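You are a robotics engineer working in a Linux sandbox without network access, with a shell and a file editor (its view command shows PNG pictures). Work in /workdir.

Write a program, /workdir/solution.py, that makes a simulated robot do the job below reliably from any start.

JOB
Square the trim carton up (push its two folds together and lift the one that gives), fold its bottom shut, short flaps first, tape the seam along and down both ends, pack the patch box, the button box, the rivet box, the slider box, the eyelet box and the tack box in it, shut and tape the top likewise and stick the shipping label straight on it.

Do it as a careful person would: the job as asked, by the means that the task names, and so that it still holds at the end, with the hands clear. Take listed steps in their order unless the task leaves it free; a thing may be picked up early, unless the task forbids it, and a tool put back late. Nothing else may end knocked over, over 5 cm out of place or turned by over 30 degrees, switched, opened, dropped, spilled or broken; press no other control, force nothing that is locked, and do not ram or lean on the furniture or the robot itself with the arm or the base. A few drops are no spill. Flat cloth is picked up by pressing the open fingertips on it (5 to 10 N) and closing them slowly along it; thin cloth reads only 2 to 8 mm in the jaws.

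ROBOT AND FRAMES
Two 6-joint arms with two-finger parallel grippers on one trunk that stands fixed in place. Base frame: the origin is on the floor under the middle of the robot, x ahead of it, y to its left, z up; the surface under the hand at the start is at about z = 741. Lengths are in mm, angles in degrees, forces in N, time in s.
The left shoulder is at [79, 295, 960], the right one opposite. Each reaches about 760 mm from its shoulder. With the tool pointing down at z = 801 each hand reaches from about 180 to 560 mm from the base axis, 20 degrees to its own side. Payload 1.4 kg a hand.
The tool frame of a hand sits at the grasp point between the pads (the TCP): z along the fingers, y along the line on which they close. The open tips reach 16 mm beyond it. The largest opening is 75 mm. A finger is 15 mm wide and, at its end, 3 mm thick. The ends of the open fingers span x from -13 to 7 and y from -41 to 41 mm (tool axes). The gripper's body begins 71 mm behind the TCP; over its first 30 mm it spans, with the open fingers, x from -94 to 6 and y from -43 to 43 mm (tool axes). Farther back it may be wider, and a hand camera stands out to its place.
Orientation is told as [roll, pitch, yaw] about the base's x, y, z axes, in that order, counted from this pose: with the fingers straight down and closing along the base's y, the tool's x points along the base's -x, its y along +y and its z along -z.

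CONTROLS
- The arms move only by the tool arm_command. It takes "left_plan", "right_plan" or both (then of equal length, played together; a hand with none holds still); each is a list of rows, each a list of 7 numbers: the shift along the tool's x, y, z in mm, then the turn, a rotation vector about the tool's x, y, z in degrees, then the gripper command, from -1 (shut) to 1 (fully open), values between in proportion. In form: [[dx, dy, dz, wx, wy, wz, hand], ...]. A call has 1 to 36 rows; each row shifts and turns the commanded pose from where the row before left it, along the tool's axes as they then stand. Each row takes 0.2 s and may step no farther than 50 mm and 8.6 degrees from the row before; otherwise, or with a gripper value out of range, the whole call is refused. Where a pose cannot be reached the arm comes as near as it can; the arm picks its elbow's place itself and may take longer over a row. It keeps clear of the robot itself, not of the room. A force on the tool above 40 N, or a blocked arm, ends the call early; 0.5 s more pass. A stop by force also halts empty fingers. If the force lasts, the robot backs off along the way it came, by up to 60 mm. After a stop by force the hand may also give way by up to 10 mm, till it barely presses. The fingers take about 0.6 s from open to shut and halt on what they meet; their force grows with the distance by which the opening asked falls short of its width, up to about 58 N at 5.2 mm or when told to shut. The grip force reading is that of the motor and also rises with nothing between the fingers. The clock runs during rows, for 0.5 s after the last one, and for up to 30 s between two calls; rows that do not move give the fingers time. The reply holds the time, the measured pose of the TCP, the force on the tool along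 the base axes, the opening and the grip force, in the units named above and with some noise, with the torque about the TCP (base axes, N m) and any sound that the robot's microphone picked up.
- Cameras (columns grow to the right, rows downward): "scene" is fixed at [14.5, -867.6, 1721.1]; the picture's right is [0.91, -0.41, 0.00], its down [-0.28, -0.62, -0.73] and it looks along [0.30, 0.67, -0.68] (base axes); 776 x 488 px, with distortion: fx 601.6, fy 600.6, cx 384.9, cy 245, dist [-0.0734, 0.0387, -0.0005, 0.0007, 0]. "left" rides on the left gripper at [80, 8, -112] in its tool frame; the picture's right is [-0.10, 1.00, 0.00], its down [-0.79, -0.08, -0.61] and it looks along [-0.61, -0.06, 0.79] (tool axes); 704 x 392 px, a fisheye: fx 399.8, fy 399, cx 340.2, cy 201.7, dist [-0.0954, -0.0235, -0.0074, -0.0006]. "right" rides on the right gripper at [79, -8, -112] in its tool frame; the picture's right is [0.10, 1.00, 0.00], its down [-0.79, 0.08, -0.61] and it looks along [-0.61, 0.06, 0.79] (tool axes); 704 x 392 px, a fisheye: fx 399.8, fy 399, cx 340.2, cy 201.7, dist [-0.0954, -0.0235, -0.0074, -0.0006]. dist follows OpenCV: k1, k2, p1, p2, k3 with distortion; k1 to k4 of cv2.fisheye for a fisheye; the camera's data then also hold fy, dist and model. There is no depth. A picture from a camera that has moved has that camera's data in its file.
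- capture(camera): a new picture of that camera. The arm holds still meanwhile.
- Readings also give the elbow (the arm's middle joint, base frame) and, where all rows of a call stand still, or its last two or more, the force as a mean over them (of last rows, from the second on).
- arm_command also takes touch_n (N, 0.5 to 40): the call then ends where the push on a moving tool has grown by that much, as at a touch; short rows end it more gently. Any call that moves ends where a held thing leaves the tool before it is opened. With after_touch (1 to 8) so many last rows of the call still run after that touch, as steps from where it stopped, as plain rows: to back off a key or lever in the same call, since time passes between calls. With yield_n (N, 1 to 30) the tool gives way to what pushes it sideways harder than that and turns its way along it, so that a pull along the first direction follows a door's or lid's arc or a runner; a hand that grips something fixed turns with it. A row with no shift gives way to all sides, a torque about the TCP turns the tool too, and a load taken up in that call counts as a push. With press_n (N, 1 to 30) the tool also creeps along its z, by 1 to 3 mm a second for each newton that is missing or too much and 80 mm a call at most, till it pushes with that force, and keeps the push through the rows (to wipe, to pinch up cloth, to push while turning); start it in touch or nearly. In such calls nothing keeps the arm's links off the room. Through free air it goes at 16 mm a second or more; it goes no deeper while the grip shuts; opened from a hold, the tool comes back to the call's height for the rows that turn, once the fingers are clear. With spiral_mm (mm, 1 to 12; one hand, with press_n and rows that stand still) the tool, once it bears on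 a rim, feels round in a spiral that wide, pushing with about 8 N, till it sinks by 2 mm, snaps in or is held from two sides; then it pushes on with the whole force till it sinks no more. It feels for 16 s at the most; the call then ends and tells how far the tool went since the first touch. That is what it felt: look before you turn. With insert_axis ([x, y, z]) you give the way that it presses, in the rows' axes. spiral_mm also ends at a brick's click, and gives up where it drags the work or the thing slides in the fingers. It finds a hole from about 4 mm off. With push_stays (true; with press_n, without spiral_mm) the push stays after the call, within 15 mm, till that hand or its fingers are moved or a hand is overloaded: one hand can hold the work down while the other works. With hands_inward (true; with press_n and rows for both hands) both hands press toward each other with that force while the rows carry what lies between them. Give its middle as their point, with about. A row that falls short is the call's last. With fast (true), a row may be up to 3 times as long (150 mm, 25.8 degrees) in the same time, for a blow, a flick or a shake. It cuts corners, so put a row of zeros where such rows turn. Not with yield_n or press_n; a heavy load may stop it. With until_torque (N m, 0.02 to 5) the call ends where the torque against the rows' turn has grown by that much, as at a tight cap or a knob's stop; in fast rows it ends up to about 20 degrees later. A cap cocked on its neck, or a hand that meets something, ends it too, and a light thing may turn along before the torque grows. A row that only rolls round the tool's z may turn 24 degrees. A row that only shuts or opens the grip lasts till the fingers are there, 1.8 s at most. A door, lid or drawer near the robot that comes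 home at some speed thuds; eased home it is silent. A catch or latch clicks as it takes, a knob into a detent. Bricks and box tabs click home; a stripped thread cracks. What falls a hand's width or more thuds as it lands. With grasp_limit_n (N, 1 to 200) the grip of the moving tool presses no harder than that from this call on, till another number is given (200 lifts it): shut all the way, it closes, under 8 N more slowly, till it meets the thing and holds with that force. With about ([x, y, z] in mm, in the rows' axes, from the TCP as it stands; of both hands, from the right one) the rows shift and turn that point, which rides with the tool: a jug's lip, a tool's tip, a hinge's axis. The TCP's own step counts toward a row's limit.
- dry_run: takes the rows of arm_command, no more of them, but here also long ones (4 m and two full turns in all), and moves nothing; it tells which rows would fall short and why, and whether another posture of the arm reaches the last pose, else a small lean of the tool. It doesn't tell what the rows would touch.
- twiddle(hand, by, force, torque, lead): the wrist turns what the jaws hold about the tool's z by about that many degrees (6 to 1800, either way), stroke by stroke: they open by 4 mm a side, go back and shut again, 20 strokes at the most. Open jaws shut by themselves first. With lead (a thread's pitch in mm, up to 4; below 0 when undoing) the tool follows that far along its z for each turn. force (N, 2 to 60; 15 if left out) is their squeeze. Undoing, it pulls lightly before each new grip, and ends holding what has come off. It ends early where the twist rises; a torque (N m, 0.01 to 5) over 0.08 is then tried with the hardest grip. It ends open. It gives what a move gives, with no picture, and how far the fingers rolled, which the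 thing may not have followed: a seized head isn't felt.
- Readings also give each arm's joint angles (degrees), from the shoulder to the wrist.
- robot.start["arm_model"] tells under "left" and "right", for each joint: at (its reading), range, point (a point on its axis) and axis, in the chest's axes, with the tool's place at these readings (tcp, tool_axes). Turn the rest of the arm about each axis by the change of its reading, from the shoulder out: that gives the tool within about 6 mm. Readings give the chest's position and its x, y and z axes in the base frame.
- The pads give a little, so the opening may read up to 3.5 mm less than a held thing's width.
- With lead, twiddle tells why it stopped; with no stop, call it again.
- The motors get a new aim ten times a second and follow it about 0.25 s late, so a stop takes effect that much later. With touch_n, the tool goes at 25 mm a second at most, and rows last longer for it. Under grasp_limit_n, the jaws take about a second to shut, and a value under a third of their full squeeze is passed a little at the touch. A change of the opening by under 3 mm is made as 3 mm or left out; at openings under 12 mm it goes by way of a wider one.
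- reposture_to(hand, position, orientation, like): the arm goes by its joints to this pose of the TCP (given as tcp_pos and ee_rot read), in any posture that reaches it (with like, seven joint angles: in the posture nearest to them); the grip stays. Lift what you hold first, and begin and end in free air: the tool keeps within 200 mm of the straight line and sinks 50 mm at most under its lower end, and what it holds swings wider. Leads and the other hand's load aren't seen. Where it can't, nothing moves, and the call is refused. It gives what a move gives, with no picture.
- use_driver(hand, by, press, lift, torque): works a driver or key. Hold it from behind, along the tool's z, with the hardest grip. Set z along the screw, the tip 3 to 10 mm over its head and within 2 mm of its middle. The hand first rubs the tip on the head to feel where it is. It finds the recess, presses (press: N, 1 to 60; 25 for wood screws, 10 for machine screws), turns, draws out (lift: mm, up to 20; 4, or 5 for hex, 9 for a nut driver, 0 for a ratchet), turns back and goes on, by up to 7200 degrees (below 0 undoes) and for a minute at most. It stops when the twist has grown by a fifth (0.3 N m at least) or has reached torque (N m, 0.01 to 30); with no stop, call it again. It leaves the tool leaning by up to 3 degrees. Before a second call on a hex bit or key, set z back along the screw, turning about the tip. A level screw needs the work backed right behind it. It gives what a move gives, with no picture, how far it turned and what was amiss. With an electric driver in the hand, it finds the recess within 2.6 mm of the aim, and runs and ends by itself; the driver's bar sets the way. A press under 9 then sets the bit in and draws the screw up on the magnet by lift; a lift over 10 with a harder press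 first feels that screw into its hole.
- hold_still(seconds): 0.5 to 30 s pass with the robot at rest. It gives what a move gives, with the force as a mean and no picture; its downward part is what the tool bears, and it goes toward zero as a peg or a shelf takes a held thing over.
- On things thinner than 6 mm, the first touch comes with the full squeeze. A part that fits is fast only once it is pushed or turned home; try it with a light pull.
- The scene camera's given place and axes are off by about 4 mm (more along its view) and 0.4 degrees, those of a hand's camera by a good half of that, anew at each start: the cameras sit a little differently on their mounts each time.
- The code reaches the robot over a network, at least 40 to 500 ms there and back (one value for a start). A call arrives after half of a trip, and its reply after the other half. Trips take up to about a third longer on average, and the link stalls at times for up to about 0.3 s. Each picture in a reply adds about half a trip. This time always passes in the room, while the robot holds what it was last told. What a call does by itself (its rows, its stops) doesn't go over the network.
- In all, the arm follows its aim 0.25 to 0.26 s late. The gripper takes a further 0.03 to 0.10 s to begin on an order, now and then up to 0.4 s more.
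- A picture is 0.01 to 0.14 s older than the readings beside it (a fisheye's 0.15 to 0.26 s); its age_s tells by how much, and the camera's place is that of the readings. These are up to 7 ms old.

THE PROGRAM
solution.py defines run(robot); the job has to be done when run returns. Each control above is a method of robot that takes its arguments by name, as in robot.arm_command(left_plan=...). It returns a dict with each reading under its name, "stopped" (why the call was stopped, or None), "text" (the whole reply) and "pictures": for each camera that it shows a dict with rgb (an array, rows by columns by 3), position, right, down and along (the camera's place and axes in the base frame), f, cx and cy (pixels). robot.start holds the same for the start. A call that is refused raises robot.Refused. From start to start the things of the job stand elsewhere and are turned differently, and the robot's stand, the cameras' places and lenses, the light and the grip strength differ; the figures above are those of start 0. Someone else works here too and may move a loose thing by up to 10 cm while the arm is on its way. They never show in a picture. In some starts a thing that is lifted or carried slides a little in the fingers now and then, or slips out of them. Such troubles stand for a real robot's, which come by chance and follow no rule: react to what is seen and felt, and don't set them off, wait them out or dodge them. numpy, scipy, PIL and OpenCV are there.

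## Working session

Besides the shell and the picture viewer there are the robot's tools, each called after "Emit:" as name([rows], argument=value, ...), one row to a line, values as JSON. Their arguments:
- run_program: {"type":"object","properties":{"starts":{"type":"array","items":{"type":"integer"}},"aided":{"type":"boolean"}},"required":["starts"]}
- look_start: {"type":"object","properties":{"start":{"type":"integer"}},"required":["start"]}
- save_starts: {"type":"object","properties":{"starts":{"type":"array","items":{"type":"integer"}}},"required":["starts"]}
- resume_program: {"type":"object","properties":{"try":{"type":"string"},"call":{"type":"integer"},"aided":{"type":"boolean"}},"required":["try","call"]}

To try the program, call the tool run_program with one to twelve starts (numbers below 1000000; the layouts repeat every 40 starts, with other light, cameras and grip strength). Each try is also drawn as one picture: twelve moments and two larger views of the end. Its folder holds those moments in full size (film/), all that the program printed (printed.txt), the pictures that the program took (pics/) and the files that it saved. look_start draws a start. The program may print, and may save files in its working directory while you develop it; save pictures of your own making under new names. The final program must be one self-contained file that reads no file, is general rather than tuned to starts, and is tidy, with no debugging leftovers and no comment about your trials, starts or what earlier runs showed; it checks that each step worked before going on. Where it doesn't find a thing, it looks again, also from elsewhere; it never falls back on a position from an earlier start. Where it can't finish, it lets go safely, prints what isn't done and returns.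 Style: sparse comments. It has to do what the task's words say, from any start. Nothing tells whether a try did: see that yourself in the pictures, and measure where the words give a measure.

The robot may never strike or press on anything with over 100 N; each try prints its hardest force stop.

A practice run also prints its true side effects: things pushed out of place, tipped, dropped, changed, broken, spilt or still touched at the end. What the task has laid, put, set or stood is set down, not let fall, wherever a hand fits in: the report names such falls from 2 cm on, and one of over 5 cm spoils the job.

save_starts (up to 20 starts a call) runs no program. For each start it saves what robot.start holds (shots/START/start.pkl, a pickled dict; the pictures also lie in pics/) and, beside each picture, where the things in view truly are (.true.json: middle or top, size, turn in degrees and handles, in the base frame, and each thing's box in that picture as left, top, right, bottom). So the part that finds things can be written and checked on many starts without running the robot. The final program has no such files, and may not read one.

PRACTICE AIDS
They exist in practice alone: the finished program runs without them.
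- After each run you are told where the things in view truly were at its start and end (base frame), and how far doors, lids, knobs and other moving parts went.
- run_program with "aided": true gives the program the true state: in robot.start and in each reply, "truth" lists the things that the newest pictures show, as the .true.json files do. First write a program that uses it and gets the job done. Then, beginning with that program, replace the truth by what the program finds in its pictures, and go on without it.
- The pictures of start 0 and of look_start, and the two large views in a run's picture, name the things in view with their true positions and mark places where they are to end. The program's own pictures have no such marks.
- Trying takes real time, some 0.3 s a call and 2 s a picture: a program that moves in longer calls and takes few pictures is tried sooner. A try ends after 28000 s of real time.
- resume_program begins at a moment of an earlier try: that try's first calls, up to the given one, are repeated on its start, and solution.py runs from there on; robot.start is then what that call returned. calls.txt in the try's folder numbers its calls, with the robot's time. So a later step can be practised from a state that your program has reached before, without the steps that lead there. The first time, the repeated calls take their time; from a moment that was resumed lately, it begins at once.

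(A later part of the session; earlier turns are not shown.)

```bash
cd /workdir && grep -vE "^#[0-9]+ (drag 0|fold)" runs/094_start22/log.txt | sed 's/ fl 0,0,0,0|0,0,0,0//' | cut -c1-160 | head -70
```

```text
#30 calibration: 4414 pairs, median miss 0.54 px
#30 survey
#30 leaflet 633,20,741 10
#30 patch box found 506,376,759 30 h36 e -3,2,1 1.0 tilt 0 sup 45,90,961 37,97,193 32,82,243 38,48,311
#30 button box found 216,430,758 81 h34 e 4,4,1 2.3 tilt 0 sup 26,6,299
#30 rivet box found 270,284,756 28 h30 e -2,2,1 0.9 tilt 0 sup 29,21,352
#30 slider box found 373,472,756 65 h30 e 1,3,1 1.6 tilt 0 sup 31,38,253
#30 eyelet box found 472,260,755 50 h28 e -1,3,1 0.2 tilt 0 sup 28,45,365
#30 tack box found 389,336,755 51 h28 e -1,2,1 0.4 tilt 0 sup 25,42,309
#30 found table 173 617 -672
     carton C 324,-40,747 yaw -18 up 0,-100,0 sh 2 e -1,0,-1 0.3 sh 0 fl 0,0,0,0
     gun 466,-501,769 15 e 1,2,0 1.0 tilt 0
     label 444,-305,815 -180 e -2,-1,0 0.1 tilt 0
     patch box 506,376,759 30 h36 e -3,2,1 1.0 tilt 0
     button box 216,430,758 81 h34 e 4,4,1 2.3 tilt 0
     rivet box 270,284,756 28 h30 e -2,2,1 0.9 tilt 0
     slider box 373,472,756 65 h30 e 1,3,1 1.6 tilt 0
     eyelet box 472,260,755 50 h28 e -1,3,1 0.2 tilt 0
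     tack box 389,336,755 51 h28 e -1,2,1 0.4 tilt 0 sup 30,0,379
== 0 look the table over: call 30, t=47 (real 175)
#30 shift rivet box left (0, 1, 0, 0) from [270.5 283.5] to [310. 560.]
#31 WARN drift right [-0.4  1.4 -1.5  0.7 -0.3 -0.2]
#33 rivet box 271,283,762 28 h30 e -1,2,7 1.0 tilt 0 sup 19,80,55
#33 tack box 387,335,755 50 h28 e -2,4,1 -0.6 tilt 0 sup 19,87,67
#37 rivet box 271,282,759 28 h30 e -2,1,4 1.0 tilt 0 sup 22,72,51
#40 grasped rivet box (0, 1, 0, 0) w 59.7
#46 rivet box 310,564,759 105 h30 e 2,4,4 1.1 tilt 0 sup 19,78,55
#46 shift eyelet box left (1, 1, 0, 0) from [472.2 260.2] to [470. 500.]
#48 eyelet box 472,261,754 49 h28 e -1,3,0 -0.8 tilt 0 sup 24,87,52
#48 tack box 388,336,755 51 h28 e -1,3,1 0.4 tilt 0 sup 20,66,67
#52 eyelet box 473,261,752 49 h28 e 0,3,-2 -0.7 tilt 0 sup 24,90,53
#55 grasped eyelet box (1, 1, 0, 0) w 39.3
#61 eyelet box 468,499,752 -75 h28 e -1,-3,-2 -0.0 tilt 0 sup 25,89,53
#61 flat carton from 324,-40,747 -18 room -68 to 310,-95,747 0 room 5
#69 drag 1.0 lag [-2.5 -4.2  0. ] [-0.1 -4.2  0. ]
#70 drag 1.0 lag [-2.5 -3.5  0. ] [ 0.5 -3.5  0. ]
#74 watch C 302,-94,747 yaw -3 up 0,-100,0 sh 2 e -1,-1,-1 0.2 sh 0 fl 0,0,0,0 sup 38,0,63
#74 flat carton from 302,-94,747 -3 room -24 to 310,-95,747 0 room 5
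#82 drag 1.0 lag [ 0.4 -4.8  0. ] [-1.4 -4.8  0. ]
#83 drag 1.0 lag [ 0.4 -5.5  0. ] [-1.1 -5.5  0. ]
#87 watch C 301,-99,747 yaw -4 up 0,-100,0 sh 2 e -1,-1,-1 0.4 sh 0 fl 0,0,0,0 sup 37,0,63
#87 flat carton from 301,-99,747 -4 room -33 to 310,-95,747 0 room 5
#95 drag 1.0 lag [ 1.4 -0.7  0. ] [-1.8 -0.7  0. ]
#96 drag 1.0 lag [ 1.5 -0.6  0. ] [-1.3 -0.6  0. ]
#100 watch C 301,-101,747 yaw -4 up 0,-100,0 sh 2 e -1,-2,-1 0.0 sh 0 fl 0,0,0,0 sup 37,0,62
#100 flat carton from 301,-101,747 -4 room -38 to 310,-95,747 0 room 5
#108 drag 1.0 lag [ 1.1 -0.2  0. ] [-2.3 -0.2  0. ]
#109 drag 1.0 lag [1.2 0.1 0. ] [-1.8  0.1  0. ]
#113 watch C 301,-102,747 yaw -4 up 0,-100,0 sh 2 e 0,-2,-1 -0.0 sh 0 fl 0,0,0,0 sup 37,0,63
== 1 make room for the carton: call 113, t=207 (real 177)
#113 flat carton from 301,-102,747 -4 room -40 to 310,-95,747 0 room 5
#121 drag 1.0 lag [ 0.5 -1.   0. ] [-1.4 -1.   0. ]
#122 drag 1.0 lag [ 0.3 -0.7  0. ] [-0.8 -0.7  0. ]
#126 watch C 300,-102,747 yaw -4 up 0,-100,0 sh 2 e -1,-2,-1 0.2 sh 0 fl 0,0,0,0 sup 36,0,62
#126 flat carton from 300,-102,747 -4 room -40 to 310,-95,747 0 room 5
#134 drag 1.0 lag [1.  1.5 0. ] [-2.4  1.5  0. ]
#135 drag 1.0 lag [0.9 2.  0. ] [-1.9  2.   0. ]
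#139 watch C 300,-102,747 yaw -4 up 0,-100,0 sh 2 e -1,-2,-1 0.1 sh 0 fl 0,0,0,0 sup 37,0,62
#139 flat carton from 300,-102,747 -4 room -42 to 310,-95,747 0 room 5
#147 drag 1.0 lag [0.9 0.7 0. ] [-1.9  0.7  0. ]
#148 drag 1.0 lag [0.8 1.1 0. ] [-1.3  1.1  0. ]
#152 watch C 301,-102,747 yaw -5 up 0,-100,0 sh 2 e 0,-2,-1 0.1 sh 0 fl 0,0,0,0 sup 38,0,63
#152 flat carton from 301,-102,747 -5 room -41 to 310,-95,747 0 room 5
#160 drag 1.0 lag [1.1 1.1 0. ] [-2.   1.1  0. ]
#161 drag 1.0 lag [0.9 1.6 0. ] [-1.5  1.6  0. ]
#165 watch C 300,-102,747 yaw -5 up 0,-100,0 sh 2 e -1,-2,-1 0.1 sh 0 fl 0,0,0,0 sup 36,0,62
#168 watch C 300,-102,747 yaw -4 up 0,-100,0 sh 2 e 0,-1,-1 0.3 sh 0 fl 0,0,0,0 sup 37,0,62
#168 flat carton from 300,-102,747 -4 room -41 to 310,-95,747 0 room 5
#176 drag 1.0 lag [ 1.1 -0.   0. ] [-1.6 -0.   0. ]
#177 drag 1.0 lag [1.  0.3 0. ] [-1.1  0.3  0. ]
```

```bash
cd /workdir && ls shots/22/pics runs/094_start22 | head -30; cat tmp/st.py; cat tmp/lib.py
```

```text
runs/094_start22:
calls.txt
film
film.png
log.txt
pics
printed.txt
see_030_survey.pkl
see_033_box.pkl
see_037_box.pkl
see_046_box.pkl
see_048_box.pkl
see_052_box.pkl
see_061_box.pkl
see_074_carton.pkl
see_087_carton.pkl
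see_100_carton.pkl
see_1012_carton.pkl
see_1025_carton.pkl
see_1038_carton.pkl
see_1051_carton.pkl
see_1054_carton.pkl
see_1067_carton.pkl
see_1080_carton.pkl
see_1093_carton.pkl
see_1106_carton.pkl
see_1109_carton.pkl
see_1112_carton.pkl
see_1125_carton.pkl
see_1138_carton.pkl
from lib import *
import base64
def states(run): return {x['n']:x for x in map(json.loads,open('/workdir/runs/%s/state.txt'%run))}
class R_: pass
def jobat(run,n):
    x=states(run)[n]; r=R_(); r.start=pickle.load(open('/workdir/shots/0/start.pkl','rb')); r.start.update(x['last']); job=Job(r); a=job.arms
    fixed={k:a.room[k] for k in ('fixed','table')}
    d,a.error,a.weight,a.load,a.room,a.slack,a.holds,a.gain=pickle.loads(base64.b64decode(x['job'])); a.room.update(fixed)
    for k,(cls,v) in d.items():
        if cls: o=object.__new__(globals()[cls]); o.__dict__.update(v); v=o
        setattr(job,k,v)
    a.sent={s:(np.array(v[0]),np.array(v[1])) for s,v in x['cmd'].items()}; a.grip=x['grip']; a.correct(a.error); return job
def nearest(a,s,q,groups=None,top=3):
    P,r=a.spheres(s,q); n=len(P); nl=len(a.load[s]); nf=n-15-nl-17; out=[]
    lab=lambda k:"finger" if k<nf else "body" if k<nf+12 else "wrist" if k<nf+14 else "cam" if k<nf+17 else "load" if k<n-15 else "arm%d"%(k-n+15)
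    for g,B in a.room.items():
        if groups and g not in groups: continue
        for j,(c,T,h) in enumerate(B):
            d=(np.linalg.norm(np.maximum(np.abs((P-c)@T)-h,0),axis=1)-r)[:-2]; k=d.argmin(); out.append((int(d[k]),'%s%d-%s@%s'%(g,j,lab(k),I(P[k]))))
    return sorted(out)[:top]
import glob,pickle,json,os,sys
src = "".join(open(f).read() for f in sorted(glob.glob("/workdir/src/*.py")))
exec(src)
np.set_printoptions(suppress=True, linewidth=200, precision=1)
def note(*a,**k): pass
def scene_cam(run, img=None):
    d=glob.glob('/workdir/runs/%s'%run)[0]; j=json.load(open(d+'/pics/000_scene.json'))
    j=j.get('camera',j); j['rgb']=cv2.imread(img or d+'/pics/000_scene.png')[...,::-1].copy(); return Cam(j)
def edges_of(b):
    c,R,h=b; P=[c+R@(h*V(i,j,0)) for i,j in ((1,1),(1,-1),(-1,-1),(-1,1))]; return list(zip(P,P[1:]+P[:1]))
def draw(cam,img,segs,col=(0,255,255),sc=1):
    for a,b in segs:
        uv=(cam.project(np.linspace(a,b,12))+0.5)*sc-0.5; cv2.polylines(img,[np.round(uv*8).astype(np.int32)],False,col,1,cv2.LINE_AA,3)
    return img
def load(f):
    kind, vs, args = pickle.load(open(f,'rb')); out=[]
    for v in vs:
        c=object.__new__(Cam); c.__dict__.update(v); c.rgb=cv2.imdecode(v['rgb'],1); out.append(c)
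    def un(x):
        if isinstance(x,tuple) and len(x)==2 and isinstance(x[0],str) and x[0]=='Carton':
            c=object.__new__(Carton); c.__dict__.update(x[1]); return c
        return x
    return kind,out,[un(x) for x in args]
def save(f,ims,cols=None,gamma=1):
    if not isinstance(ims,list): ims=[ims]
    cols=cols or len(ims)
    ims=[np.dstack([i]*3) if i.ndim==2 else i for i in ims]
    h=max(i.shape[0] for i in ims); w=max(i.shape[1] for i in ims)
    ims=[np.pad(i,((0,h-i.shape[0]+2),(0,w-i.shape[1]+2),(0,0))) for i in ims]
    while len(ims)%cols: ims.append(ims[0]*0)
    m=np.vstack([np.hstack(ims[k:k+cols]) for k in range(0,len(ims),cols)])[:,:,::-1]
    cv2.imwrite(f,(255*(np.clip(m,0,255)/255.)**gamma).astype(np.uint8))
def I(v): return ",".join("%d" % round(x) for x in np.ravel(v))
def surveys():
    d={}
    for f in sorted(glob.glob('/workdir/runs/*/see_*survey.pkl')): d[int(f.split('/')[-2].split('start')[1])]=f
    return dict(sorted(d.items()))
def seen(views): return {n:t for v in views for n,t in v.truth.items()}
_d=open('/workdir/devlib.py').read()
exec(_d[_d.index('def true_carton'):_d.index('LAYOUT = ')])
def cartons(pat='*'):
    return sorted(glob.glob('/workdir/runs/%s/see_*_carton.pkl'%pat))
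def name(f): return f.split('/')[-2].replace('_start',':')+':'+f.split('see_')[1][:3]
def path(n,kind):
    a,b,c=n.split(':'); return '/workdir/runs/%s_start%s/see_%s_%s.pkl'%(a,b,c,kind)
WB=pickle.load(open('/workdir/tmp/wb.pkl','rb')) if os.path.exists('/workdir/tmp/wb.pkl') else {}
_load=load
def load(f):
    k,vs,a=_load(f); st=int(f.split('/')[-2].split('start')[1])
    for v in vs:
        if not hasattr(v,'gain'): v.gain=WOOD/WB.get(st,WB[0])[getattr(v,'side','left')]
        if not hasattr(v,'robot'): v.robot=np.zeros((0,4))
    return k,vs,a
```

View /workdir/runs/094_start22/film.png

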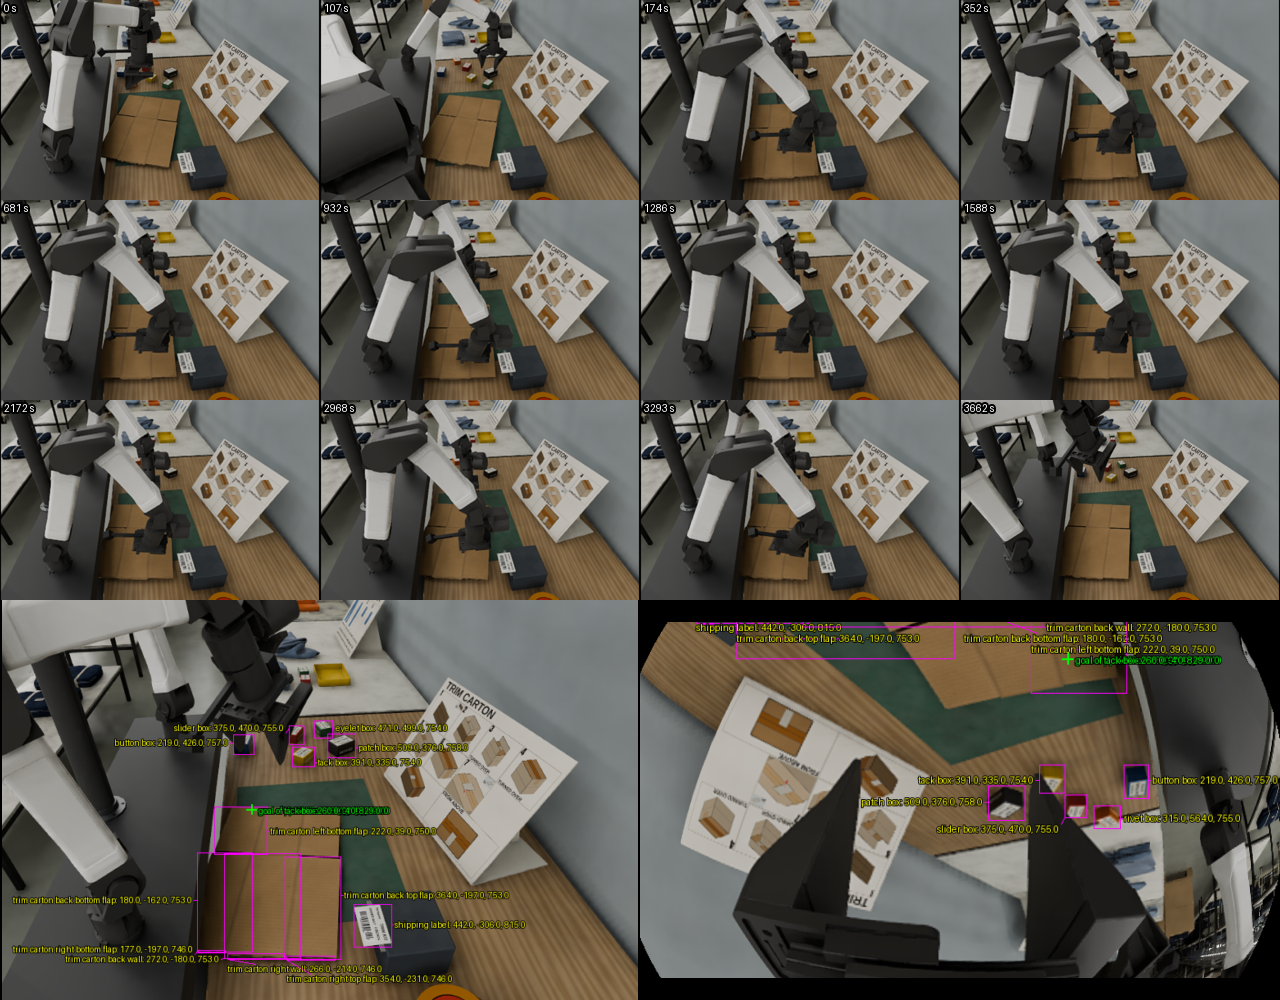

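```bash
cd /workdir/tmp && export OMP_NUM_THREADS=1 && cat > q10.py <<'E'
from st import *
job=jobat('094_start22',61); a=job.arms
def parts(c):
    outline = np.array([c.centre + c.seam * u + c.end * v for u in range(-208, 209, 52) for v in (-135, 0, 135)])
    with a.supposing(OPEN,"carton","table"):
        near=[b for name in ("feeder","gun","leaflet","boxes") for b in a.room[name]]
        return distance(outline,near),[a.ease("left",[p]) for p in Squaring(c).key_poses("left")],[a.ease("right",[p]) for p in Squaring(c).key_poses("right")]
for yaw in (0,8,-8,15):
  print('yaw',yaw)
  for x in (310,340,370,400,430):
    print(x,' '.join('%4d/%3d'%(min(p[1]),min(p[2])) for y in range(-140,41,20) for p in [parts(job.carton.rested((x,y),lying(yaw)))]))
for pl in ((370,-60),(370,-20),(400,0),(340,-80)):
    c=job.carton.rested(pl,lying(0)); p=parts(c); print(pl,I(p[1]),I(p[2]))
    for s in SIDES:
      for pose in Squaring(c).key_poses(s)[:3]:
        q=a.kin[s].rough(*pose[:2]); print('   ',s,I(q), nearest(a,s,q,('feeder','fixed','boxes','gun'),2))
E
python3 q10.py
```

```text
yaw 0
310   25/ 26   25/ 23   25/ 20   25/ 17   25/ 13   13/  9   -9/  5  -25/  0  -25/ -6  -25/-99
340   35/ 21   35/ -3   35/ -3   31/ -3   27/-22   15/-27   -7/-32  -25/-32  -25/-32  -25/-99
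370   35/ -1   35/-19   33/-19   28/-19   24/-22   18/-27   -3/-32  -25/-32  -25/-99  -25/-99
400   35/-25   34/-25   29/-25   25/-19   20/-22   16/-32    6/-32   -8/-99  -25/-99  -25/-99
430   34/-25   29/-25   25/-25   21/-19   16/-22   12/-32    7/-32    0/-99  -19/-99  -25/-99
yaw 8
310  -65/  1  -65/ -4  -65/ -4  -65/-18  -65/-22  -65/-32  -65/-32  -65/-32  -65/-32  -65/-24
340  -10/-25  -10/-25  -10/-19  -11/-19  -11/-32  -11/-32  -11/-32  -25/-32  -25/-32   -5/-32
370   34/-25   34/-25   35/-19   35/-19   35/-32   11/-32  -18/-32  -25/-32  -25/-32  -25/-99
400   34/-25   34/-25   35/-21   35/-19   34/-32   12/-32   -6/-32  -25/-32  -25/-32  -25/-99
430   34/-25   34/-25   34/-25   35/-19   26/-32   17/-32   -3/-32  -25/-32  -25/-99  -25/-99
yaw -8
310   33/-56   29/-58   24/-58   20/-58   16/-58   13/-58   -1/-58  -24/-58  -25/-58  -25/-99
340   28/  1   24/  1   20/  1   16/  1   12/  1    8/  1   -3/ -4  -25/-12  -25/-99  -25/-99
370   23/ 21   19/  3   15/ -2   11/ -2    7/ -5    3/ -8    0/ -8   -4/-99  -12/-99  -25/-99
400   17/  5   13/-19    9/-19    5/-19    1/-19   -3/-22   -8/-99  -14/-99  -22/-99  -99/-99
430    9/-25    5/-25    0/-25   -4/-19  -10/-22  -99/-99  -99/-99  -99/-99  -99/-99  -99/-99
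yaw 15
310  -68/-25  -68/-19  -68/-19  -68/-32  -68/-32  -68/-32  -68/-32  -68/-32  -68/-32  -68/-17
340  -68/-25  -68/-19  -68/-19  -68/-32  -68/-32  -68/-32  -68/-32  -68/-32  -68/-32  -68/-29
370  -21/-25  -21/-25  -21/-19  -21/-32  -21/-32  -21/-32  -21/-32  -25/-32  -21/-32  -21/-32
400    1/-25    1/-25    1/-19    1/-32    1/-32    1/-32  -19/-32  -25/-32  -25/-32  -25/-32
430   35/-25   35/-25   34/-23   34/-21   35/-32   14/-32   -9/-32  -25/-32  -25/-99  -25/-99
(370, -60) 35,35,24 -23,-14,30,33,23,15,36,33,42
    left -1,50,109,22,38,-2 [(25, 'boxes4-body@375,264,783'), (44, 'boxes0-arm0@472,311,853')]
    left -1,42,110,29,38,-2 [(40, 'boxes4-finger@394,255,792'), (56, 'fixed0-arm12@68,302,967')]
    left -18,46,97,59,41,-27 [(13, 'boxes4-finger@379,299,783'), (35, 'boxes0-finger@445,361,817')]
    right -14,43,109,38,55,-17 [(-11, 'feeder1-body@423,-348,826'), (-6, 'feeder0-body@447,-372,809')]
    right -8,30,112,41,68,-9 [(-7, 'feeder1-finger@427,-352,820'), (9, 'feeder0-finger@445,-362,836')]
    right 3,24,111,44,76,3 [(14, 'feeder1-finger@410,-297,842'), (40, 'feeder0-finger@427,-304,859')]
(370, -20) -4,26,16 -32,-20,30,31,18,5,38,33,39
    left -8,52,105,32,39,-12 [(-1, 'boxes4-finger@394,295,748'), (30, 'boxes0-arm0@471,358,845')]
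    left -8,44,106,39,39,-12 [(12, 'boxes4-finger@394,295,792'), (50, 'boxes0-finger@445,295,792')]
    left -23,50,90,67,44,-35 [(11, 'boxes4-finger@379,339,783'), (35, 'boxes0-finger@445,401,817')]
    right -8,41,113,31,54,-10 [(-16, 'feeder1-body@447,-332,809'), (-12, 'feeder0-body@447,-332,809')]
    right -1,29,114,37,68,-2 [(-9, 'feeder1-finger@427,-312,820'), (9, 'feeder0-finger@445,-322,836')]
    right 10,25,111,42,76,10 [(15, 'feeder1-finger@410,-257,842'), (40, 'feeder0-finger@427,-264,859')]
(400, 0) -8,23,8 -32,-20,42,28,13,-99,34,29,31
    left -10,57,94,42,39,-16 [(-4, 'boxes4-finger@407,315,748'), (2, 'boxes0-body@477,324,783')]
    left -10,50,94,48,39,-16 [(11, 'boxes4-finger@404,298,783'), (18, 'boxes0-finger@475,315,792')]
    left -24,57,75,75,44,-36 [(11, 'boxes4-finger@393,359,783'), (25, 'boxes0-finger@440,388,799')]
    right -4,45,106,33,54,-5 [(-16, 'feeder0-body@477,-312,809'), (-16, 'feeder1-body@453,-312,809')]
    right 2,34,106,40,68,2 [(-9, 'feeder1-finger@421,-292,820'), (-4, 'feeder0-finger@457,-292,820')]
    right 12,31,101,45,76,12 [(24, 'feeder0-finger@440,-237,842'), (24, 'feeder1-finger@440,-237,842')]
(340, -80) 35,35,32 -4,40,45,35,26,18,38,36,46
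    left 2,46,120,12,38,3 [(34, 'boxes4-wrist@381,261,833'), (42, 'fixed0-cam@250,254,827')]
    left 2,37,120,20,38,3 [(42, 'fixed0-cam@250,254,871'), (58, 'boxes4-finger@381,235,792')]
    left -16,40,108,51,41,-25 [(22, 'boxes4-finger@380,308,799'), (46, 'fixed0-cam@250,360,896')]
    right -19,41,115,38,56,-23 [(-1, 'feeder1-finger@415,-310,832'), (20, 'feeder0-body@417,-368,826')]
    right -12,26,119,40,69,-13 [(20, 'feeder1-finger@397,-372,820'), (33, 'feeder0-finger@415,-382,836')]
    right 0,19,119,42,76,0 [(32, 'feeder1-finger@397,-324,859'), (48, 'fixed0-arm12@88,-308,960')]
```

```bash
cd /workdir/tmp && cat ed.py && export OMP_NUM_THREADS=1 && cat > e1.py <<'E'
from ed import *
sub('e_grips.py','''    def __init__(self, carton):
        self.right, self.far = -carton.seam, -carton.end
''','''    def __init__(self, carton, pitch=0):
        self.right, self.far, self.pitch = -carton.seam, -carton.end, pitch
''')
sub('e_grips.py','''        return self.finger(2 * SHORT + off, h, np.interp(h, (5, 30), (36, 22)))''','''        return self.finger(2 * SHORT + off, h - self.pitch / 8, np.interp(h, (5, 30), (36, 22)), self.pitch)''')
sub('e_grips.py','''(2 * SHORT + 2) * sin(angle) + 2, roll, pitch, self.FLANK)''','''(2 * SHORT + 2) * sin(angle) + 2, roll, min(pitch, self.pitch), self.FLANK)''')
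E
python3 e1.py; cat > q10.py <<'E'
from st import *
job=jobat('094_start22',61); a=job.arms
def parts(c,pitch):
    outline = np.array([c.centre + c.seam * u + c.end * v for u in range(-208, 209, 52) for v in (-135, 0, 135)])
    with a.supposing(OPEN,"carton","table"):
        near=[b for name in ("feeder","gun","leaflet","boxes","fixed") for b in a.room[name]]
        return distance(outline,near),[a.ease("left",[p]) for p in Squaring(c).key_poses("left")],[a.ease("right",[p]) for p in Squaring(c,pitch).key_poses("right")]
print(list(range(-80,21,15)))
for pitch in (-15,-30):
 for yaw in (0,5,-5):
  print('yaw',yaw,'pitch',pitch)
  for x in (325,340,355,370,385,400):
    print(x,' '.join('%4d/%3d/%3d'%(p[0],min(p[1]),min(p[2])) for y in range(-80,21,15) for p in [parts(job.carton.rested((x,y),lying(yaw)),pitch)]))
for pl in ((340,-20),(355,-20)):
    c=job.carton.rested(pl,lying(0)); p=parts(c,-30); print(pl,I(p[1]),I(p[2]))
    for s in SIDES:
      for pose in Squaring(c,-30).key_poses(s):
        q=a.kin[s].rough(*pose[:2]); print('   ',s,I(q), nearest(a,s,q,('feeder','fixed','boxes','gun','table'),2))
E
python3 q10.py
```

```text
def sub(f,a,b):
    f='/workdir/'+f; s=open(f).read(); assert s.count(a)==1,(f,a,s.count(a)); open(f,'w').write(s.replace(a,b))
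def between(f,a,z,b):
    """replace from the start of a up to (not including) z"""
    f='/workdir/'+f; s=open(f).read(); assert s.count(a)==1,(f,a,s.count(a)); i=s.index(a); j=s.index(z,i+1) if z else len(s); open(f,'w').write(s[:i]+b+s[j:])
[-80, -65, -50, -35, -20, -5, 10]
yaw 0 pitch -15Traceback (most recent call last):
  File "/workdir/tmp/e1.py", line 2, in <module>
    sub('e_grips.py','''    def __init__(self, carton):
    ~~~^^^^^^^^^^^^^^^^^^^^^^^^^^^^^^^^^^^^^^^^^^^^^^^^
            self.right, self.far = -carton.seam, -carton.end
            ^^^^^^^^^^^^^^^^^^^^^^^^^^^^^^^^^^^^^^^^^^^^^^^^
    ''','''    def __init__(self, carton, pitch=0):
    ^^^^^^^^^^^^^^^^^^^^^^^^^^^^^^^^^^^^^^^^^^^^^^^
            self.right, self.far, self.pitch = -carton.seam, -carton.end, pitch
            ^^^^^^^^^^^^^^^^^^^^^^^^^^^^^^^^^^^^^^^^^^^^^^^^^^^^^^^^^^^^^^^^^^^
    ''')
    ^^^^
  File "/workdir/tmp/ed.py", line 2, in sub
    f='/workdir/'+f; s=open(f).read(); assert s.count(a)==1,(f,a,s.count(a)); open(f,'w').write(s.replace(a,b))
                       ~~~~^^^
FileNotFoundError: [Errno 2] No such file or directory: '/workdir/e_grips.py'
Traceback (most recent call last):
  File "/workdir/tmp/q10.py", line 13, in <module>
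    print(x,' '.join('%4d/%3d/%3d'%(p[0],min(p[1]),min(p[2])) for y in range(-80,21,15) for p in [parts(job.carton.rested((x,y),lying(yaw)),pitch)]))
            ~~~~~~~~^^^^^^^^^^^^^^^^^^^^^^^^^^^^^^^^^^^^^^^^^^^^^^^^^^^^^^^^^^^^^^^^^^^^^^^^^^^^^^^^^^^^^^^^^^^^^^^^^^^^^^^^^^^^^^^^^^^^^^^^^^^^^^^^
  File "/workdir/tmp/q10.py", line 13, in <genexpr>
    print(x,' '.join('%4d/%3d/%3d'%(p[0],min(p[1]),min(p[2])) for y in range(-80,21,15) for p in [parts(job.carton.rested((x,y),lying(yaw)),pitch)]))
                                                                                                  ~~~~~^^^^^^^^^^^^^^^^^^^^^^^^^^^^^^^^^^^^^^^^^^^
  File "/workdir/tmp/q10.py", line 7, in parts
    return distance(outline,near),[a.ease("left",[p]) for p in Squaring(c).key_poses("left")],[a.ease("right",[p]) for p in Squaring(c,pitch).key_poses("right")]
                                                                                                                            ~~~~~~~~^^^^^^^^^
TypeError: Squaring.__init__() takes 2 positional arguments but 3 were given
```

```bash
cd /workdir/tmp && export OMP_NUM_THREADS=1 && sed -i "s#sub('e_grips#sub('src/e_grips#" e1.py && python3 e1.py && python3 q10.py
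```

```text
[-80, -65, -50, -35, -20, -5, 10]
yaw 0 pitch -15
325    0/ 32/ -9    0/ 29/ -9    0/ 25/ -9    5/  9/ -9   17/ -8/ -9   17/-25/ -9   17/-25/ -9
340    0/ 31/ 18    0/ 28/ 15    0/ 24/ 12    5/  8/  9   20/ -7/  5   32/-25/  1   32/-25/ -4
355    0/ 30/ 18    0/ 26/ 15    0/ 23/ 12    5/  6/  0   20/ -4/ -3   35/-25/ -3   47/-25/ -5
370    0/ 28/ -3    0/ 25/ -3    0/ 22/ -3    5/ 12/-17   20/ -3/-26   35/-25/-26   50/-25/-26
385    0/ 27/-10    0/ 23/-10    0/ 20/-10    5/  6/-17   20/ -6/-26   35/-25/-26   50/-25/-99
400    0/ 25/-15    0/ 21/-15    0/ 18/-15    5/ 15/-25   20/  6/-32   35/ -3/-32   50/-20/-99
yaw 5 pitch -15
325    0/ -2/ 22    0/ -2/ 19    0/ -2/ 14    0/ -2/  0    0/ -4/  0    0/-25/  0    0/-25/  0
340    0/ 22/ 13    0/ 22/ 11    2/ 21/  1   14/  0/-25   14/-20/-26   14/-25/-26   14/-25/-26
355    0/ 35/ -7    0/ 34/ -7    2/ 26/ -7   17/  4/-25   29/-17/-26   29/-25/-26   29/-25/-26
370    0/ 35/-14    0/ 34/-14    2/ 26/-18   17/  5/-32   32/-13/-32   44/-25/-32   44/-25/-32
385    0/ 35/-15    0/ 33/-15    2/ 28/-20   17/  4/-32   32/ -9/-32   47/-25/-32   59/-25/-32
400    0/ 35/-19    0/ 32/-19    2/ 23/-21   17/ 11/-32   32/ -4/-32   47/-25/-32   60/-25/-32
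yaw -5 pitch -15
325    0/ 24/-59    0/ 21/-59    0/ 18/-59    0/ 12/-59    0/ -3/-59    0/-19/-59    0/-25/-59
340    0/ 22/-29    0/ 19/-29    0/ 16/-29    0/ 13/-29    9/ -1/-29   14/-22/-29   14/-25/-29
355    0/ 20/  0    0/ 17/  0    0/ 14/  0    0/  8/  0    9/ -5/ -1   24/-25/ -6   29/-25/-99
370    0/ 18/ 13    0/ 15/ 10    0/ 12/  6    0/  9/  2    9/  5/ -2   24/ -3/ -9   39/-22/-99
385    0/ 16/  4    0/ 13/  4    0/  9/  4    0/  6/  0    9/  3/ -7   24/  0/-99   39/ -6/-99
400    0/ 13/ -7    0/ 10/ -7    0/  7/ -7    0/  3/-12    9/  0/-26   24/ -2/-99   39/ -6/-99
yaw 0 pitch -30
325    0/ 32/-57    0/ 29/-57    0/ 25/-57    5/  9/-57   17/ -8/-57   17/-25/-57   17/-25/-57
340    0/ 31/-27    0/ 28/-27    0/ 24/-27    5/  8/-27   20/ -7/-27   32/-25/-27   32/-25/-27
355    0/ 30/  2    0/ 26/  2    0/ 23/  2    5/  6/  2   20/ -4/  2   35/-25/  2   47/-25/ -2
370    0/ 28/ 21    0/ 25/ 18    0/ 22/ 15    5/ 12/ 11   20/ -3/  7   35/-25/  2   50/-25/ -3
385    0/ 27/ 14    0/ 23/ 14    0/ 20/ 14    5/  6/  2   20/ -6/-17   35/-25/-17   50/-25/-17
400    0/ 25/-14    0/ 21/-14    0/ 18/-14    5/ 15/-12   20/  6/-20   35/ -3/-20   50/-20/-99
yaw 5 pitch -30
325    0/ -2/-11    0/ -2/-11    0/ -2/-11    0/ -2/-11    0/ -4/-11    0/-25/-11    0/-25/-11
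340    0/ 22/ 18    0/ 22/ 18    2/ 21/ 18   14/  0/ 17   14/-20/ 13   14/-25/ 10   14/-25/  6
355    0/ 35/ 26    0/ 34/ 23    2/ 26/ 20   17/  4/ -3   29/-17/-14   29/-25/-14   29/-25/-14
370    0/ 35/  6    0/ 34/ -4    2/ 26/ -4   17/  5/ -5   32/-13/-20   44/-25/-20   44/-25/-20
385    0/ 35/-14    0/ 33/-14    2/ 28/-14   17/  4/-12   32/ -9/-20   47/-25/-20   59/-25/-20
400    0/ 35/-14    0/ 32/-14    2/ 23/-17   17/ 11/-25   32/ -4/-28   47/-25/-28   60/-25/-28
yaw -5 pitch -30
325    0/ 24/-68    0/ 21/-68    0/ 18/-68    0/ 12/-68    0/ -3/-68    0/-19/-68    0/-25/-68
340    0/ 22/-68    0/ 19/-68    0/ 16/-68    0/ 13/-68    9/ -1/-68   14/-22/-68   14/-25/-68
355    0/ 20/-43    0/ 17/-43    0/ 14/-43    0/  8/-43    9/ -5/-43   24/-25/-43   29/-25/-43
370    0/ 18/-13    0/ 15/-13    0/ 12/-13    0/  9/-13    9/  5/-13   24/ -3/-13   39/-22/-99
385    0/ 16/ 15    0/ 13/ 12    0/  9/  8    0/  6/  4    9/  3/  0   24/  0/ -8   39/ -6/-99
400    0/ 13/ 15    0/ 10/ 11    0/  7/  7    0/  3/  3    9/  0/ -3   24/ -2/-99   39/ -6/-99
(340, -20) -7,24,18 -27,-27,1,44,32,8,40,37,43
    left -8,48,114,28,39,-13 [(-9, 'table0-finger@344,278,739'), (-3, 'boxes4-finger@381,295,748')]
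    left -8,40,115,36,39,-13 [(12, 'boxes4-finger@381,295,792'), (14, 'table0-finger@349,233,758')]
    left -25,46,98,64,44,-37 [(15, 'boxes4-finger@349,339,783'), (39, 'table0-finger@333,339,783')]
    right -12,24,156,-29,53,8 [(-13, 'fixed0-cam@193,-291,806'), (-4, 'table0-finger@327,-291,734')]
    right -2,2,156,-9,70,10 [(-13, 'fixed0-cam@193,-276,859'), (32, 'table0-finger@333,-284,775')]
    right 15,-3,149,2,86,20 [(0, 'fixed0-cam@202,-224,892'), (54, 'feeder1-finger@361,-254,838')]
    right 35,-2,128,28,107,31 [(48, 'fixed0-arm12@84,-296,960'), (113, 'feeder1-finger@356,-188,887')]
    right 52,20,96,55,123,46 [(48, 'fixed0-arm12@80,-292,960'), (151, 'table0-finger@342,-28,894')]
    right 60,45,63,79,130,55 [(48, 'fixed0-arm12@78,-291,960'), (133, 'table0-finger@342,32,876')]
    right 24,16,107,47,70,26 [(48, 'fixed0-arm12@86,-300,960'), (130, 'feeder1-finger@397,-162,918')]
    right 35,22,95,51,72,37 [(48, 'fixed0-arm12@84,-297,960'), (153, 'table0-finger@333,-61,896')]
    right 45,37,83,44,75,47 [(48, 'fixed0-arm12@82,-294,960'), (103, 'table0-finger@333,35,846')]
(355, -20) -5,25,17 3,3,27,47,33,8,39,35,41
    left -8,50,110,30,39,-13 [(-9, 'table0-finger@359,278,739'), (-2, 'boxes4-finger@379,295,748')]
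    left -8,42,110,37,39,-13 [(12, 'boxes4-finger@379,295,792'), (14, 'table0-finger@364,233,758')]
    left -24,48,94,66,44,-36 [(11, 'boxes4-finger@364,339,783'), (39, 'table0-finger@348,339,783')]
    right -11,25,153,-28,53,9 [(-4, 'table0-finger@342,-291,734'), (1, 'fixed0-cam@208,-291,806')]
    right -2,5,152,-9,70,10 [(1, 'fixed0-cam@208,-276,859'), (32, 'table0-finger@348,-284,775')]
    right 14,0,146,2,85,19 [(14, 'fixed0-cam@217,-224,892'), (40, 'feeder1-finger@376,-254,838')]
    right 33,1,126,27,106,30 [(48, 'fixed0-arm12@84,-297,960'), (106, 'feeder1-finger@371,-188,887')]
    right 50,22,94,55,123,44 [(48, 'fixed0-arm12@80,-292,960'), (151, 'table0-finger@357,-28,894')]
    right 58,47,60,80,130,53 [(48, 'fixed0-arm12@78,-291,960'), (133, 'table0-finger@357,32,876')]
    right 23,19,103,48,70,25 [(48, 'fixed0-arm12@86,-300,960'), (128, 'feeder1-finger@412,-162,918')]
    right 33,25,91,52,72,35 [(48, 'fixed0-arm12@84,-297,960'), (153, 'table0-finger@348,-61,896')]
    right 44,40,79,46,74,46 [(48, 'fixed0-arm12@82,-294,960'), (103, 'table0-finger@348,35,846')]
```

```bash
cd /workdir/tmp && export OMP_NUM_THREADS=1 && sed -i 's/supposing(OPEN/supposing(SHUT/; s/for pitch in (-15,-30)/for pitch in (0,-15,-30)/; s/for yaw in (0,5,-5)/for yaw in (0,5)/; s/range(-80,21,15)/range(-50,11,15)/g; s/for pl in ((340,-20),(355,-20))/for pl in ()/' q10.py && python3 q10.py
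```

```text
[-50, -35, -20, -5, 10]
yaw 0 pitch 0
325    0/ 25/ -1    5/  9/ -2   17/ -3/ -2   17/ -4/ -2   17/ -7/ -3
340    0/ 24/-22    5/  8/-32   20/ -3/-32   32/ -4/-32   32/ -6/-32
355    0/ 23/-25    5/  6/-32   20/ -4/-32   35/ -4/-32   47/ -5/-32
370    0/ 22/-25    5/ 12/-32   20/ -2/-32   35/ -4/-32   50/ -4/-32
385    0/ 20/-32    5/  6/-32   20/ -4/-32   35/ -4/-32   50/ -5/-99
400    0/ 18/-32    5/ 15/-32   20/  6/-32   35/ -3/-32   50/ -5/-99
yaw 5 pitch 0
325    0/ -2/-25    0/ -2/-32    0/ -3/-32    0/ -4/-32    0/ -6/-32
340    2/ 21/-25   14/  0/-32   14/ -4/-32   14/ -4/-32   14/ -7/-32
355    2/ 26/-32   17/  4/-32   29/ -4/-32   29/ -4/-32   29/ -7/-32
370    2/ 26/-32   17/  5/-32   32/ -3/-32   44/ -4/-32   44/ -7/-32
385    2/ 28/-32   17/  4/-32   32/ -4/-32   47/ -4/-32   59/ -7/-32
400    2/ 28/-32   17/ 11/-32   32/ -2/-32   47/ -4/-32   60/ -6/-32
yaw 0 pitch -15
325    0/ 25/ -9    5/  9/ -9   17/ -3/ -9   17/ -4/ -9   17/ -7/ -9
340    0/ 24/ 12    5/  8/  9   20/ -3/  5   32/ -4/  1   32/ -6/ -4
355    0/ 23/ -8    5/  6/ -9   20/ -4/ -9   35/ -4/ -9   47/ -5/ -9
370    0/ 22/-25    5/ 12/-25   20/ -2/-26   35/ -4/-26   50/ -4/-26
385    0/ 20/-25    5/  6/-25   20/ -4/-26   35/ -4/-26   50/ -5/-99
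400    0/ 18/-25    5/ 15/-25   20/  6/-32   35/ -3/-32   50/ -5/-99
yaw 5 pitch -15
325    0/ -2/  0    0/ -2/  0    0/ -3/  0    0/ -4/  0    0/ -6/  0
340    2/ 21/-25   14/  0/-25   14/ -4/-26   14/ -4/-26   14/ -7/-26
355    2/ 26/-25   17/  4/-25   29/ -4/-26   29/ -4/-26   29/ -7/-26
370    2/ 26/-25   17/  5/-32   32/ -3/-32   44/ -4/-32   44/ -7/-32
385    2/ 28/-25   17/  4/-32   32/ -4/-32   47/ -4/-32   59/ -7/-32
400    2/ 28/-25   17/ 11/-32   32/ -2/-32   47/ -4/-32   60/ -6/-32
yaw 0 pitch -30
325    0/ 25/-57    5/  9/-57   17/ -3/-57   17/ -4/-57   17/ -7/-57
340    0/ 24/-27    5/  8/-27   20/ -3/-27   32/ -4/-27   32/ -6/-27
355    0/ 23/  2    5/  6/  2   20/ -4/  2   35/ -4/  2   47/ -5/ -2
370    0/ 22/ 11    5/ 12/ 11   20/ -2/  7   35/ -4/  2   50/ -4/ -3
385    0/ 20/-18    5/  6/-18   20/ -4/-18   35/ -4/-19   50/ -5/-19
400    0/ 18/-25    5/ 15/-25   20/  6/-25   35/ -3/-25   50/ -5/-99
yaw 5 pitch -30
325    0/ -2/-11    0/ -2/-11    0/ -3/-11    0/ -4/-11    0/ -6/-11
340    2/ 21/ 18   14/  0/ 17   14/ -4/ 13   14/ -4/ 10   14/ -7/  6
355    2/ 26/-10   17/  4/-10   29/ -4/-10   29/ -4/-10   29/ -7/-10
370    2/ 26/-25   17/  5/-25   32/ -3/-25   44/ -4/-25   44/ -7/-25
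385    2/ 28/-25   17/  4/-25   32/ -4/-25   47/ -4/-25   59/ -7/-25
400    2/ 28/-25   17/ 11/-25   32/ -2/-28   47/ -4/-28   60/ -6/-28
```

```bash
cd /workdir/tmp && export OMP_NUM_THREADS=1 && cat > e1.py <<'E'
from ed import *
sub('src/e_grips.py','h - self.pitch / 8,','h - 10 * sin(self.pitch),')
sub('src/f_job.py','''def intrusion(spot):
    """How far a spot lies inside the area that the work on the carton takes."""
    return max(0, np.interp(spot[0], (520, 660), (300, 190)) - spot[1])


''','')
sub('src/f_job.py','''        self.handled, self.loose = None, ()
''','''        self.handled, self.loose, self.work_edge = None, (), 300
''')
between('src/f_job.py','    def squaring_room(self','    def drag(self','''    def squaring_room(self, carton, *without):
        """The room for squaring the carton where it lies, and the pitch that keeps the right hand off the feeder."""
        arms = self.arms
        outline = np.array([carton.centre + carton.seam * u + carton.end * v for u in range(-208, 209, 52) for v in (-135, 0, 135)])
        with arms.supposing(OPEN, "carton", "table", *without):
            room = min(distance(outline, sum(arms.room.values(), [])), arms.ease("left", Squaring(carton).key_poses("left")), 22)
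            right, pitch = arms.easiest("right", ((pitch, Squaring(carton, pitch).key_poses("right")) for pitch in range(0, -43, -6)), min(room, 14))
        return min(room, right), pitch or 0

    def squaring_place(self, *without):
        def merit(carton):
            room, pitch = self.squaring_room(carton, *without)
            return room + pitch / 8 - abs(carton.yaw) / 2 - abs(carton.centre[0] - 400) / 20 - abs(carton.centre[1] + 100) / 30

        places = [(x, y) for x in range(400, 309, -15) for y in range(-140, -19, 15) if x == 400 or x - 70 > self.table.near]
        return max((self.carton.rested(place, lying(yaw)) for place in places for yaw in (0, 5, -5)), key=merit)

    def centre_flat_carton(self):
        """Sees to it that the flat carton lies where both hands get at its folds; tells whether it does."""
        goal = self.squaring_place()
        enough = min(14, self.squaring_room(goal)[0] - 3)
        for drags in range(5):
            carton, room = self.carton, self.squaring_room(self.carton)[0]
            note("flat carton from %s %.0f room %s to %s %.0f room %s" % (I(carton.centre), carton.yaw, I(self.squaring_room(carton)), I(goal.centre), goal.yaw, I(self.squaring_room(goal))))
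            if abs(carton.yaw) < 10 and carton.centre[0] < 425 and room > enough - 3 * drags:
                return True
            self.drag(goal)
        return False

''')
sub('src/f_job.py','''        arms, plan = self.arms, Squaring(self.carton)
        arms.travel(left=plan.left_fold(14, 45)[0], right=plan.right_fold''','''        arms, plan = self.arms, Squaring(self.carton, self.squaring_room(self.carton)[1])
        arms.travel(left=plan.left_fold(14, 45)[0], right=plan.right_fold''')
s=open('/workdir/src/h_boxes.py').read().replace('intrusion(','self.intrusion('); open('/workdir/src/h_boxes.py','w').write(s)
sub('src/h_boxes.py','''    def plan_shift(self, name):''','''    def intrusion(self, spot):
        """How far a spot lies inside the area that the work on the carton takes."""
        return max(0, np.interp(spot[0], (520, 660), (self.work_edge, 190)) - spot[1])

    def plan_shift(self, name):''')
sub('src/h_boxes.py','''    def make_room(self):
''','''    def make_room(self):
        self.work_edge = max(300, self.squaring_place("boxes").centre[1] + 380)
''')
E
python3 e1.py; cat > q11.py <<'E'
from st import *
import time
for n,f in surveys().items():
    if n>=40: continue
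    run=f.split('/')[-2]
    try: job=jobat(run,min(k for k,x in states(run).items() if x['step']==0))
    except Exception as e: print(n,'x',e); continue
    t=time.time(); g=job.squaring_place("boxes"); print(n,I(job.label[0][:2]),I(g.centre[:2]),'%.0f'%g.yaw,I(job.squaring_room(g,"boxes")),'%.1fs'%(time.time()-t))
E
python3 q11.py
```

```text
0 614,-336 400,-80 0 22,0 3.2s
1 569,-270 370,-95 0 22,0 3.2s
2 540,-351 385,-110 0 22,0 1.6s
3 640,-457 400,-95 0 22,0 1.8s
4 528,-512 400,-95 0 22,0 2.6s
5 584,-309 400,-95 0 22,0 0.5s
6 524,-466 385,-95 0 22,0 2.8s
7 518,-413 385,-110 0 22,0 3.1s
8 449,-415 340,-95 0 22,-12 4.4s
9 570,-297 400,-95 0 22,0 2.8s
10 531,-415 385,-110 0 22,0 2.8s
11 448,-405 340,-110 0 22,-12 4.7s
12 501,-460 370,-95 0 22,0 2.7s
13 558,-303 400,-95 0 22,-12 2.4s
14 454,-464 355,-110 0 22,-18 4.0s
15 540,-509 400,-95 0 22,0 2.7s
16 487,-467 355,-95 0 22,0 2.8s
17 667,-458 400,-95 0 21,0 1.9s
18 518,-360 355,-110 0 22,0 3.6s
19 583,-399 400,-95 0 22,0 2.6s
20 606,-305 355,-95 0 22,-6 2.6s
21 587,-410 400,-110 0 22,0 2.1s
22 444,-305 370,-20 0 16,-36 4.5s
23 540,-404 400,-95 0 22,0 2.0s
24 488,-451 370,-95 0 22,-6 3.5s
25 548,-314 385,-95 0 22,0 3.3s
26 569,-333 400,-110 0 22,0 3.0s
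27 523,-450 400,-95 0 22,-6 2.8s
28 501,-412 400,-110 0 22,-18 3.4s
29 635,-546 400,-110 0 22,0 2.8s
```

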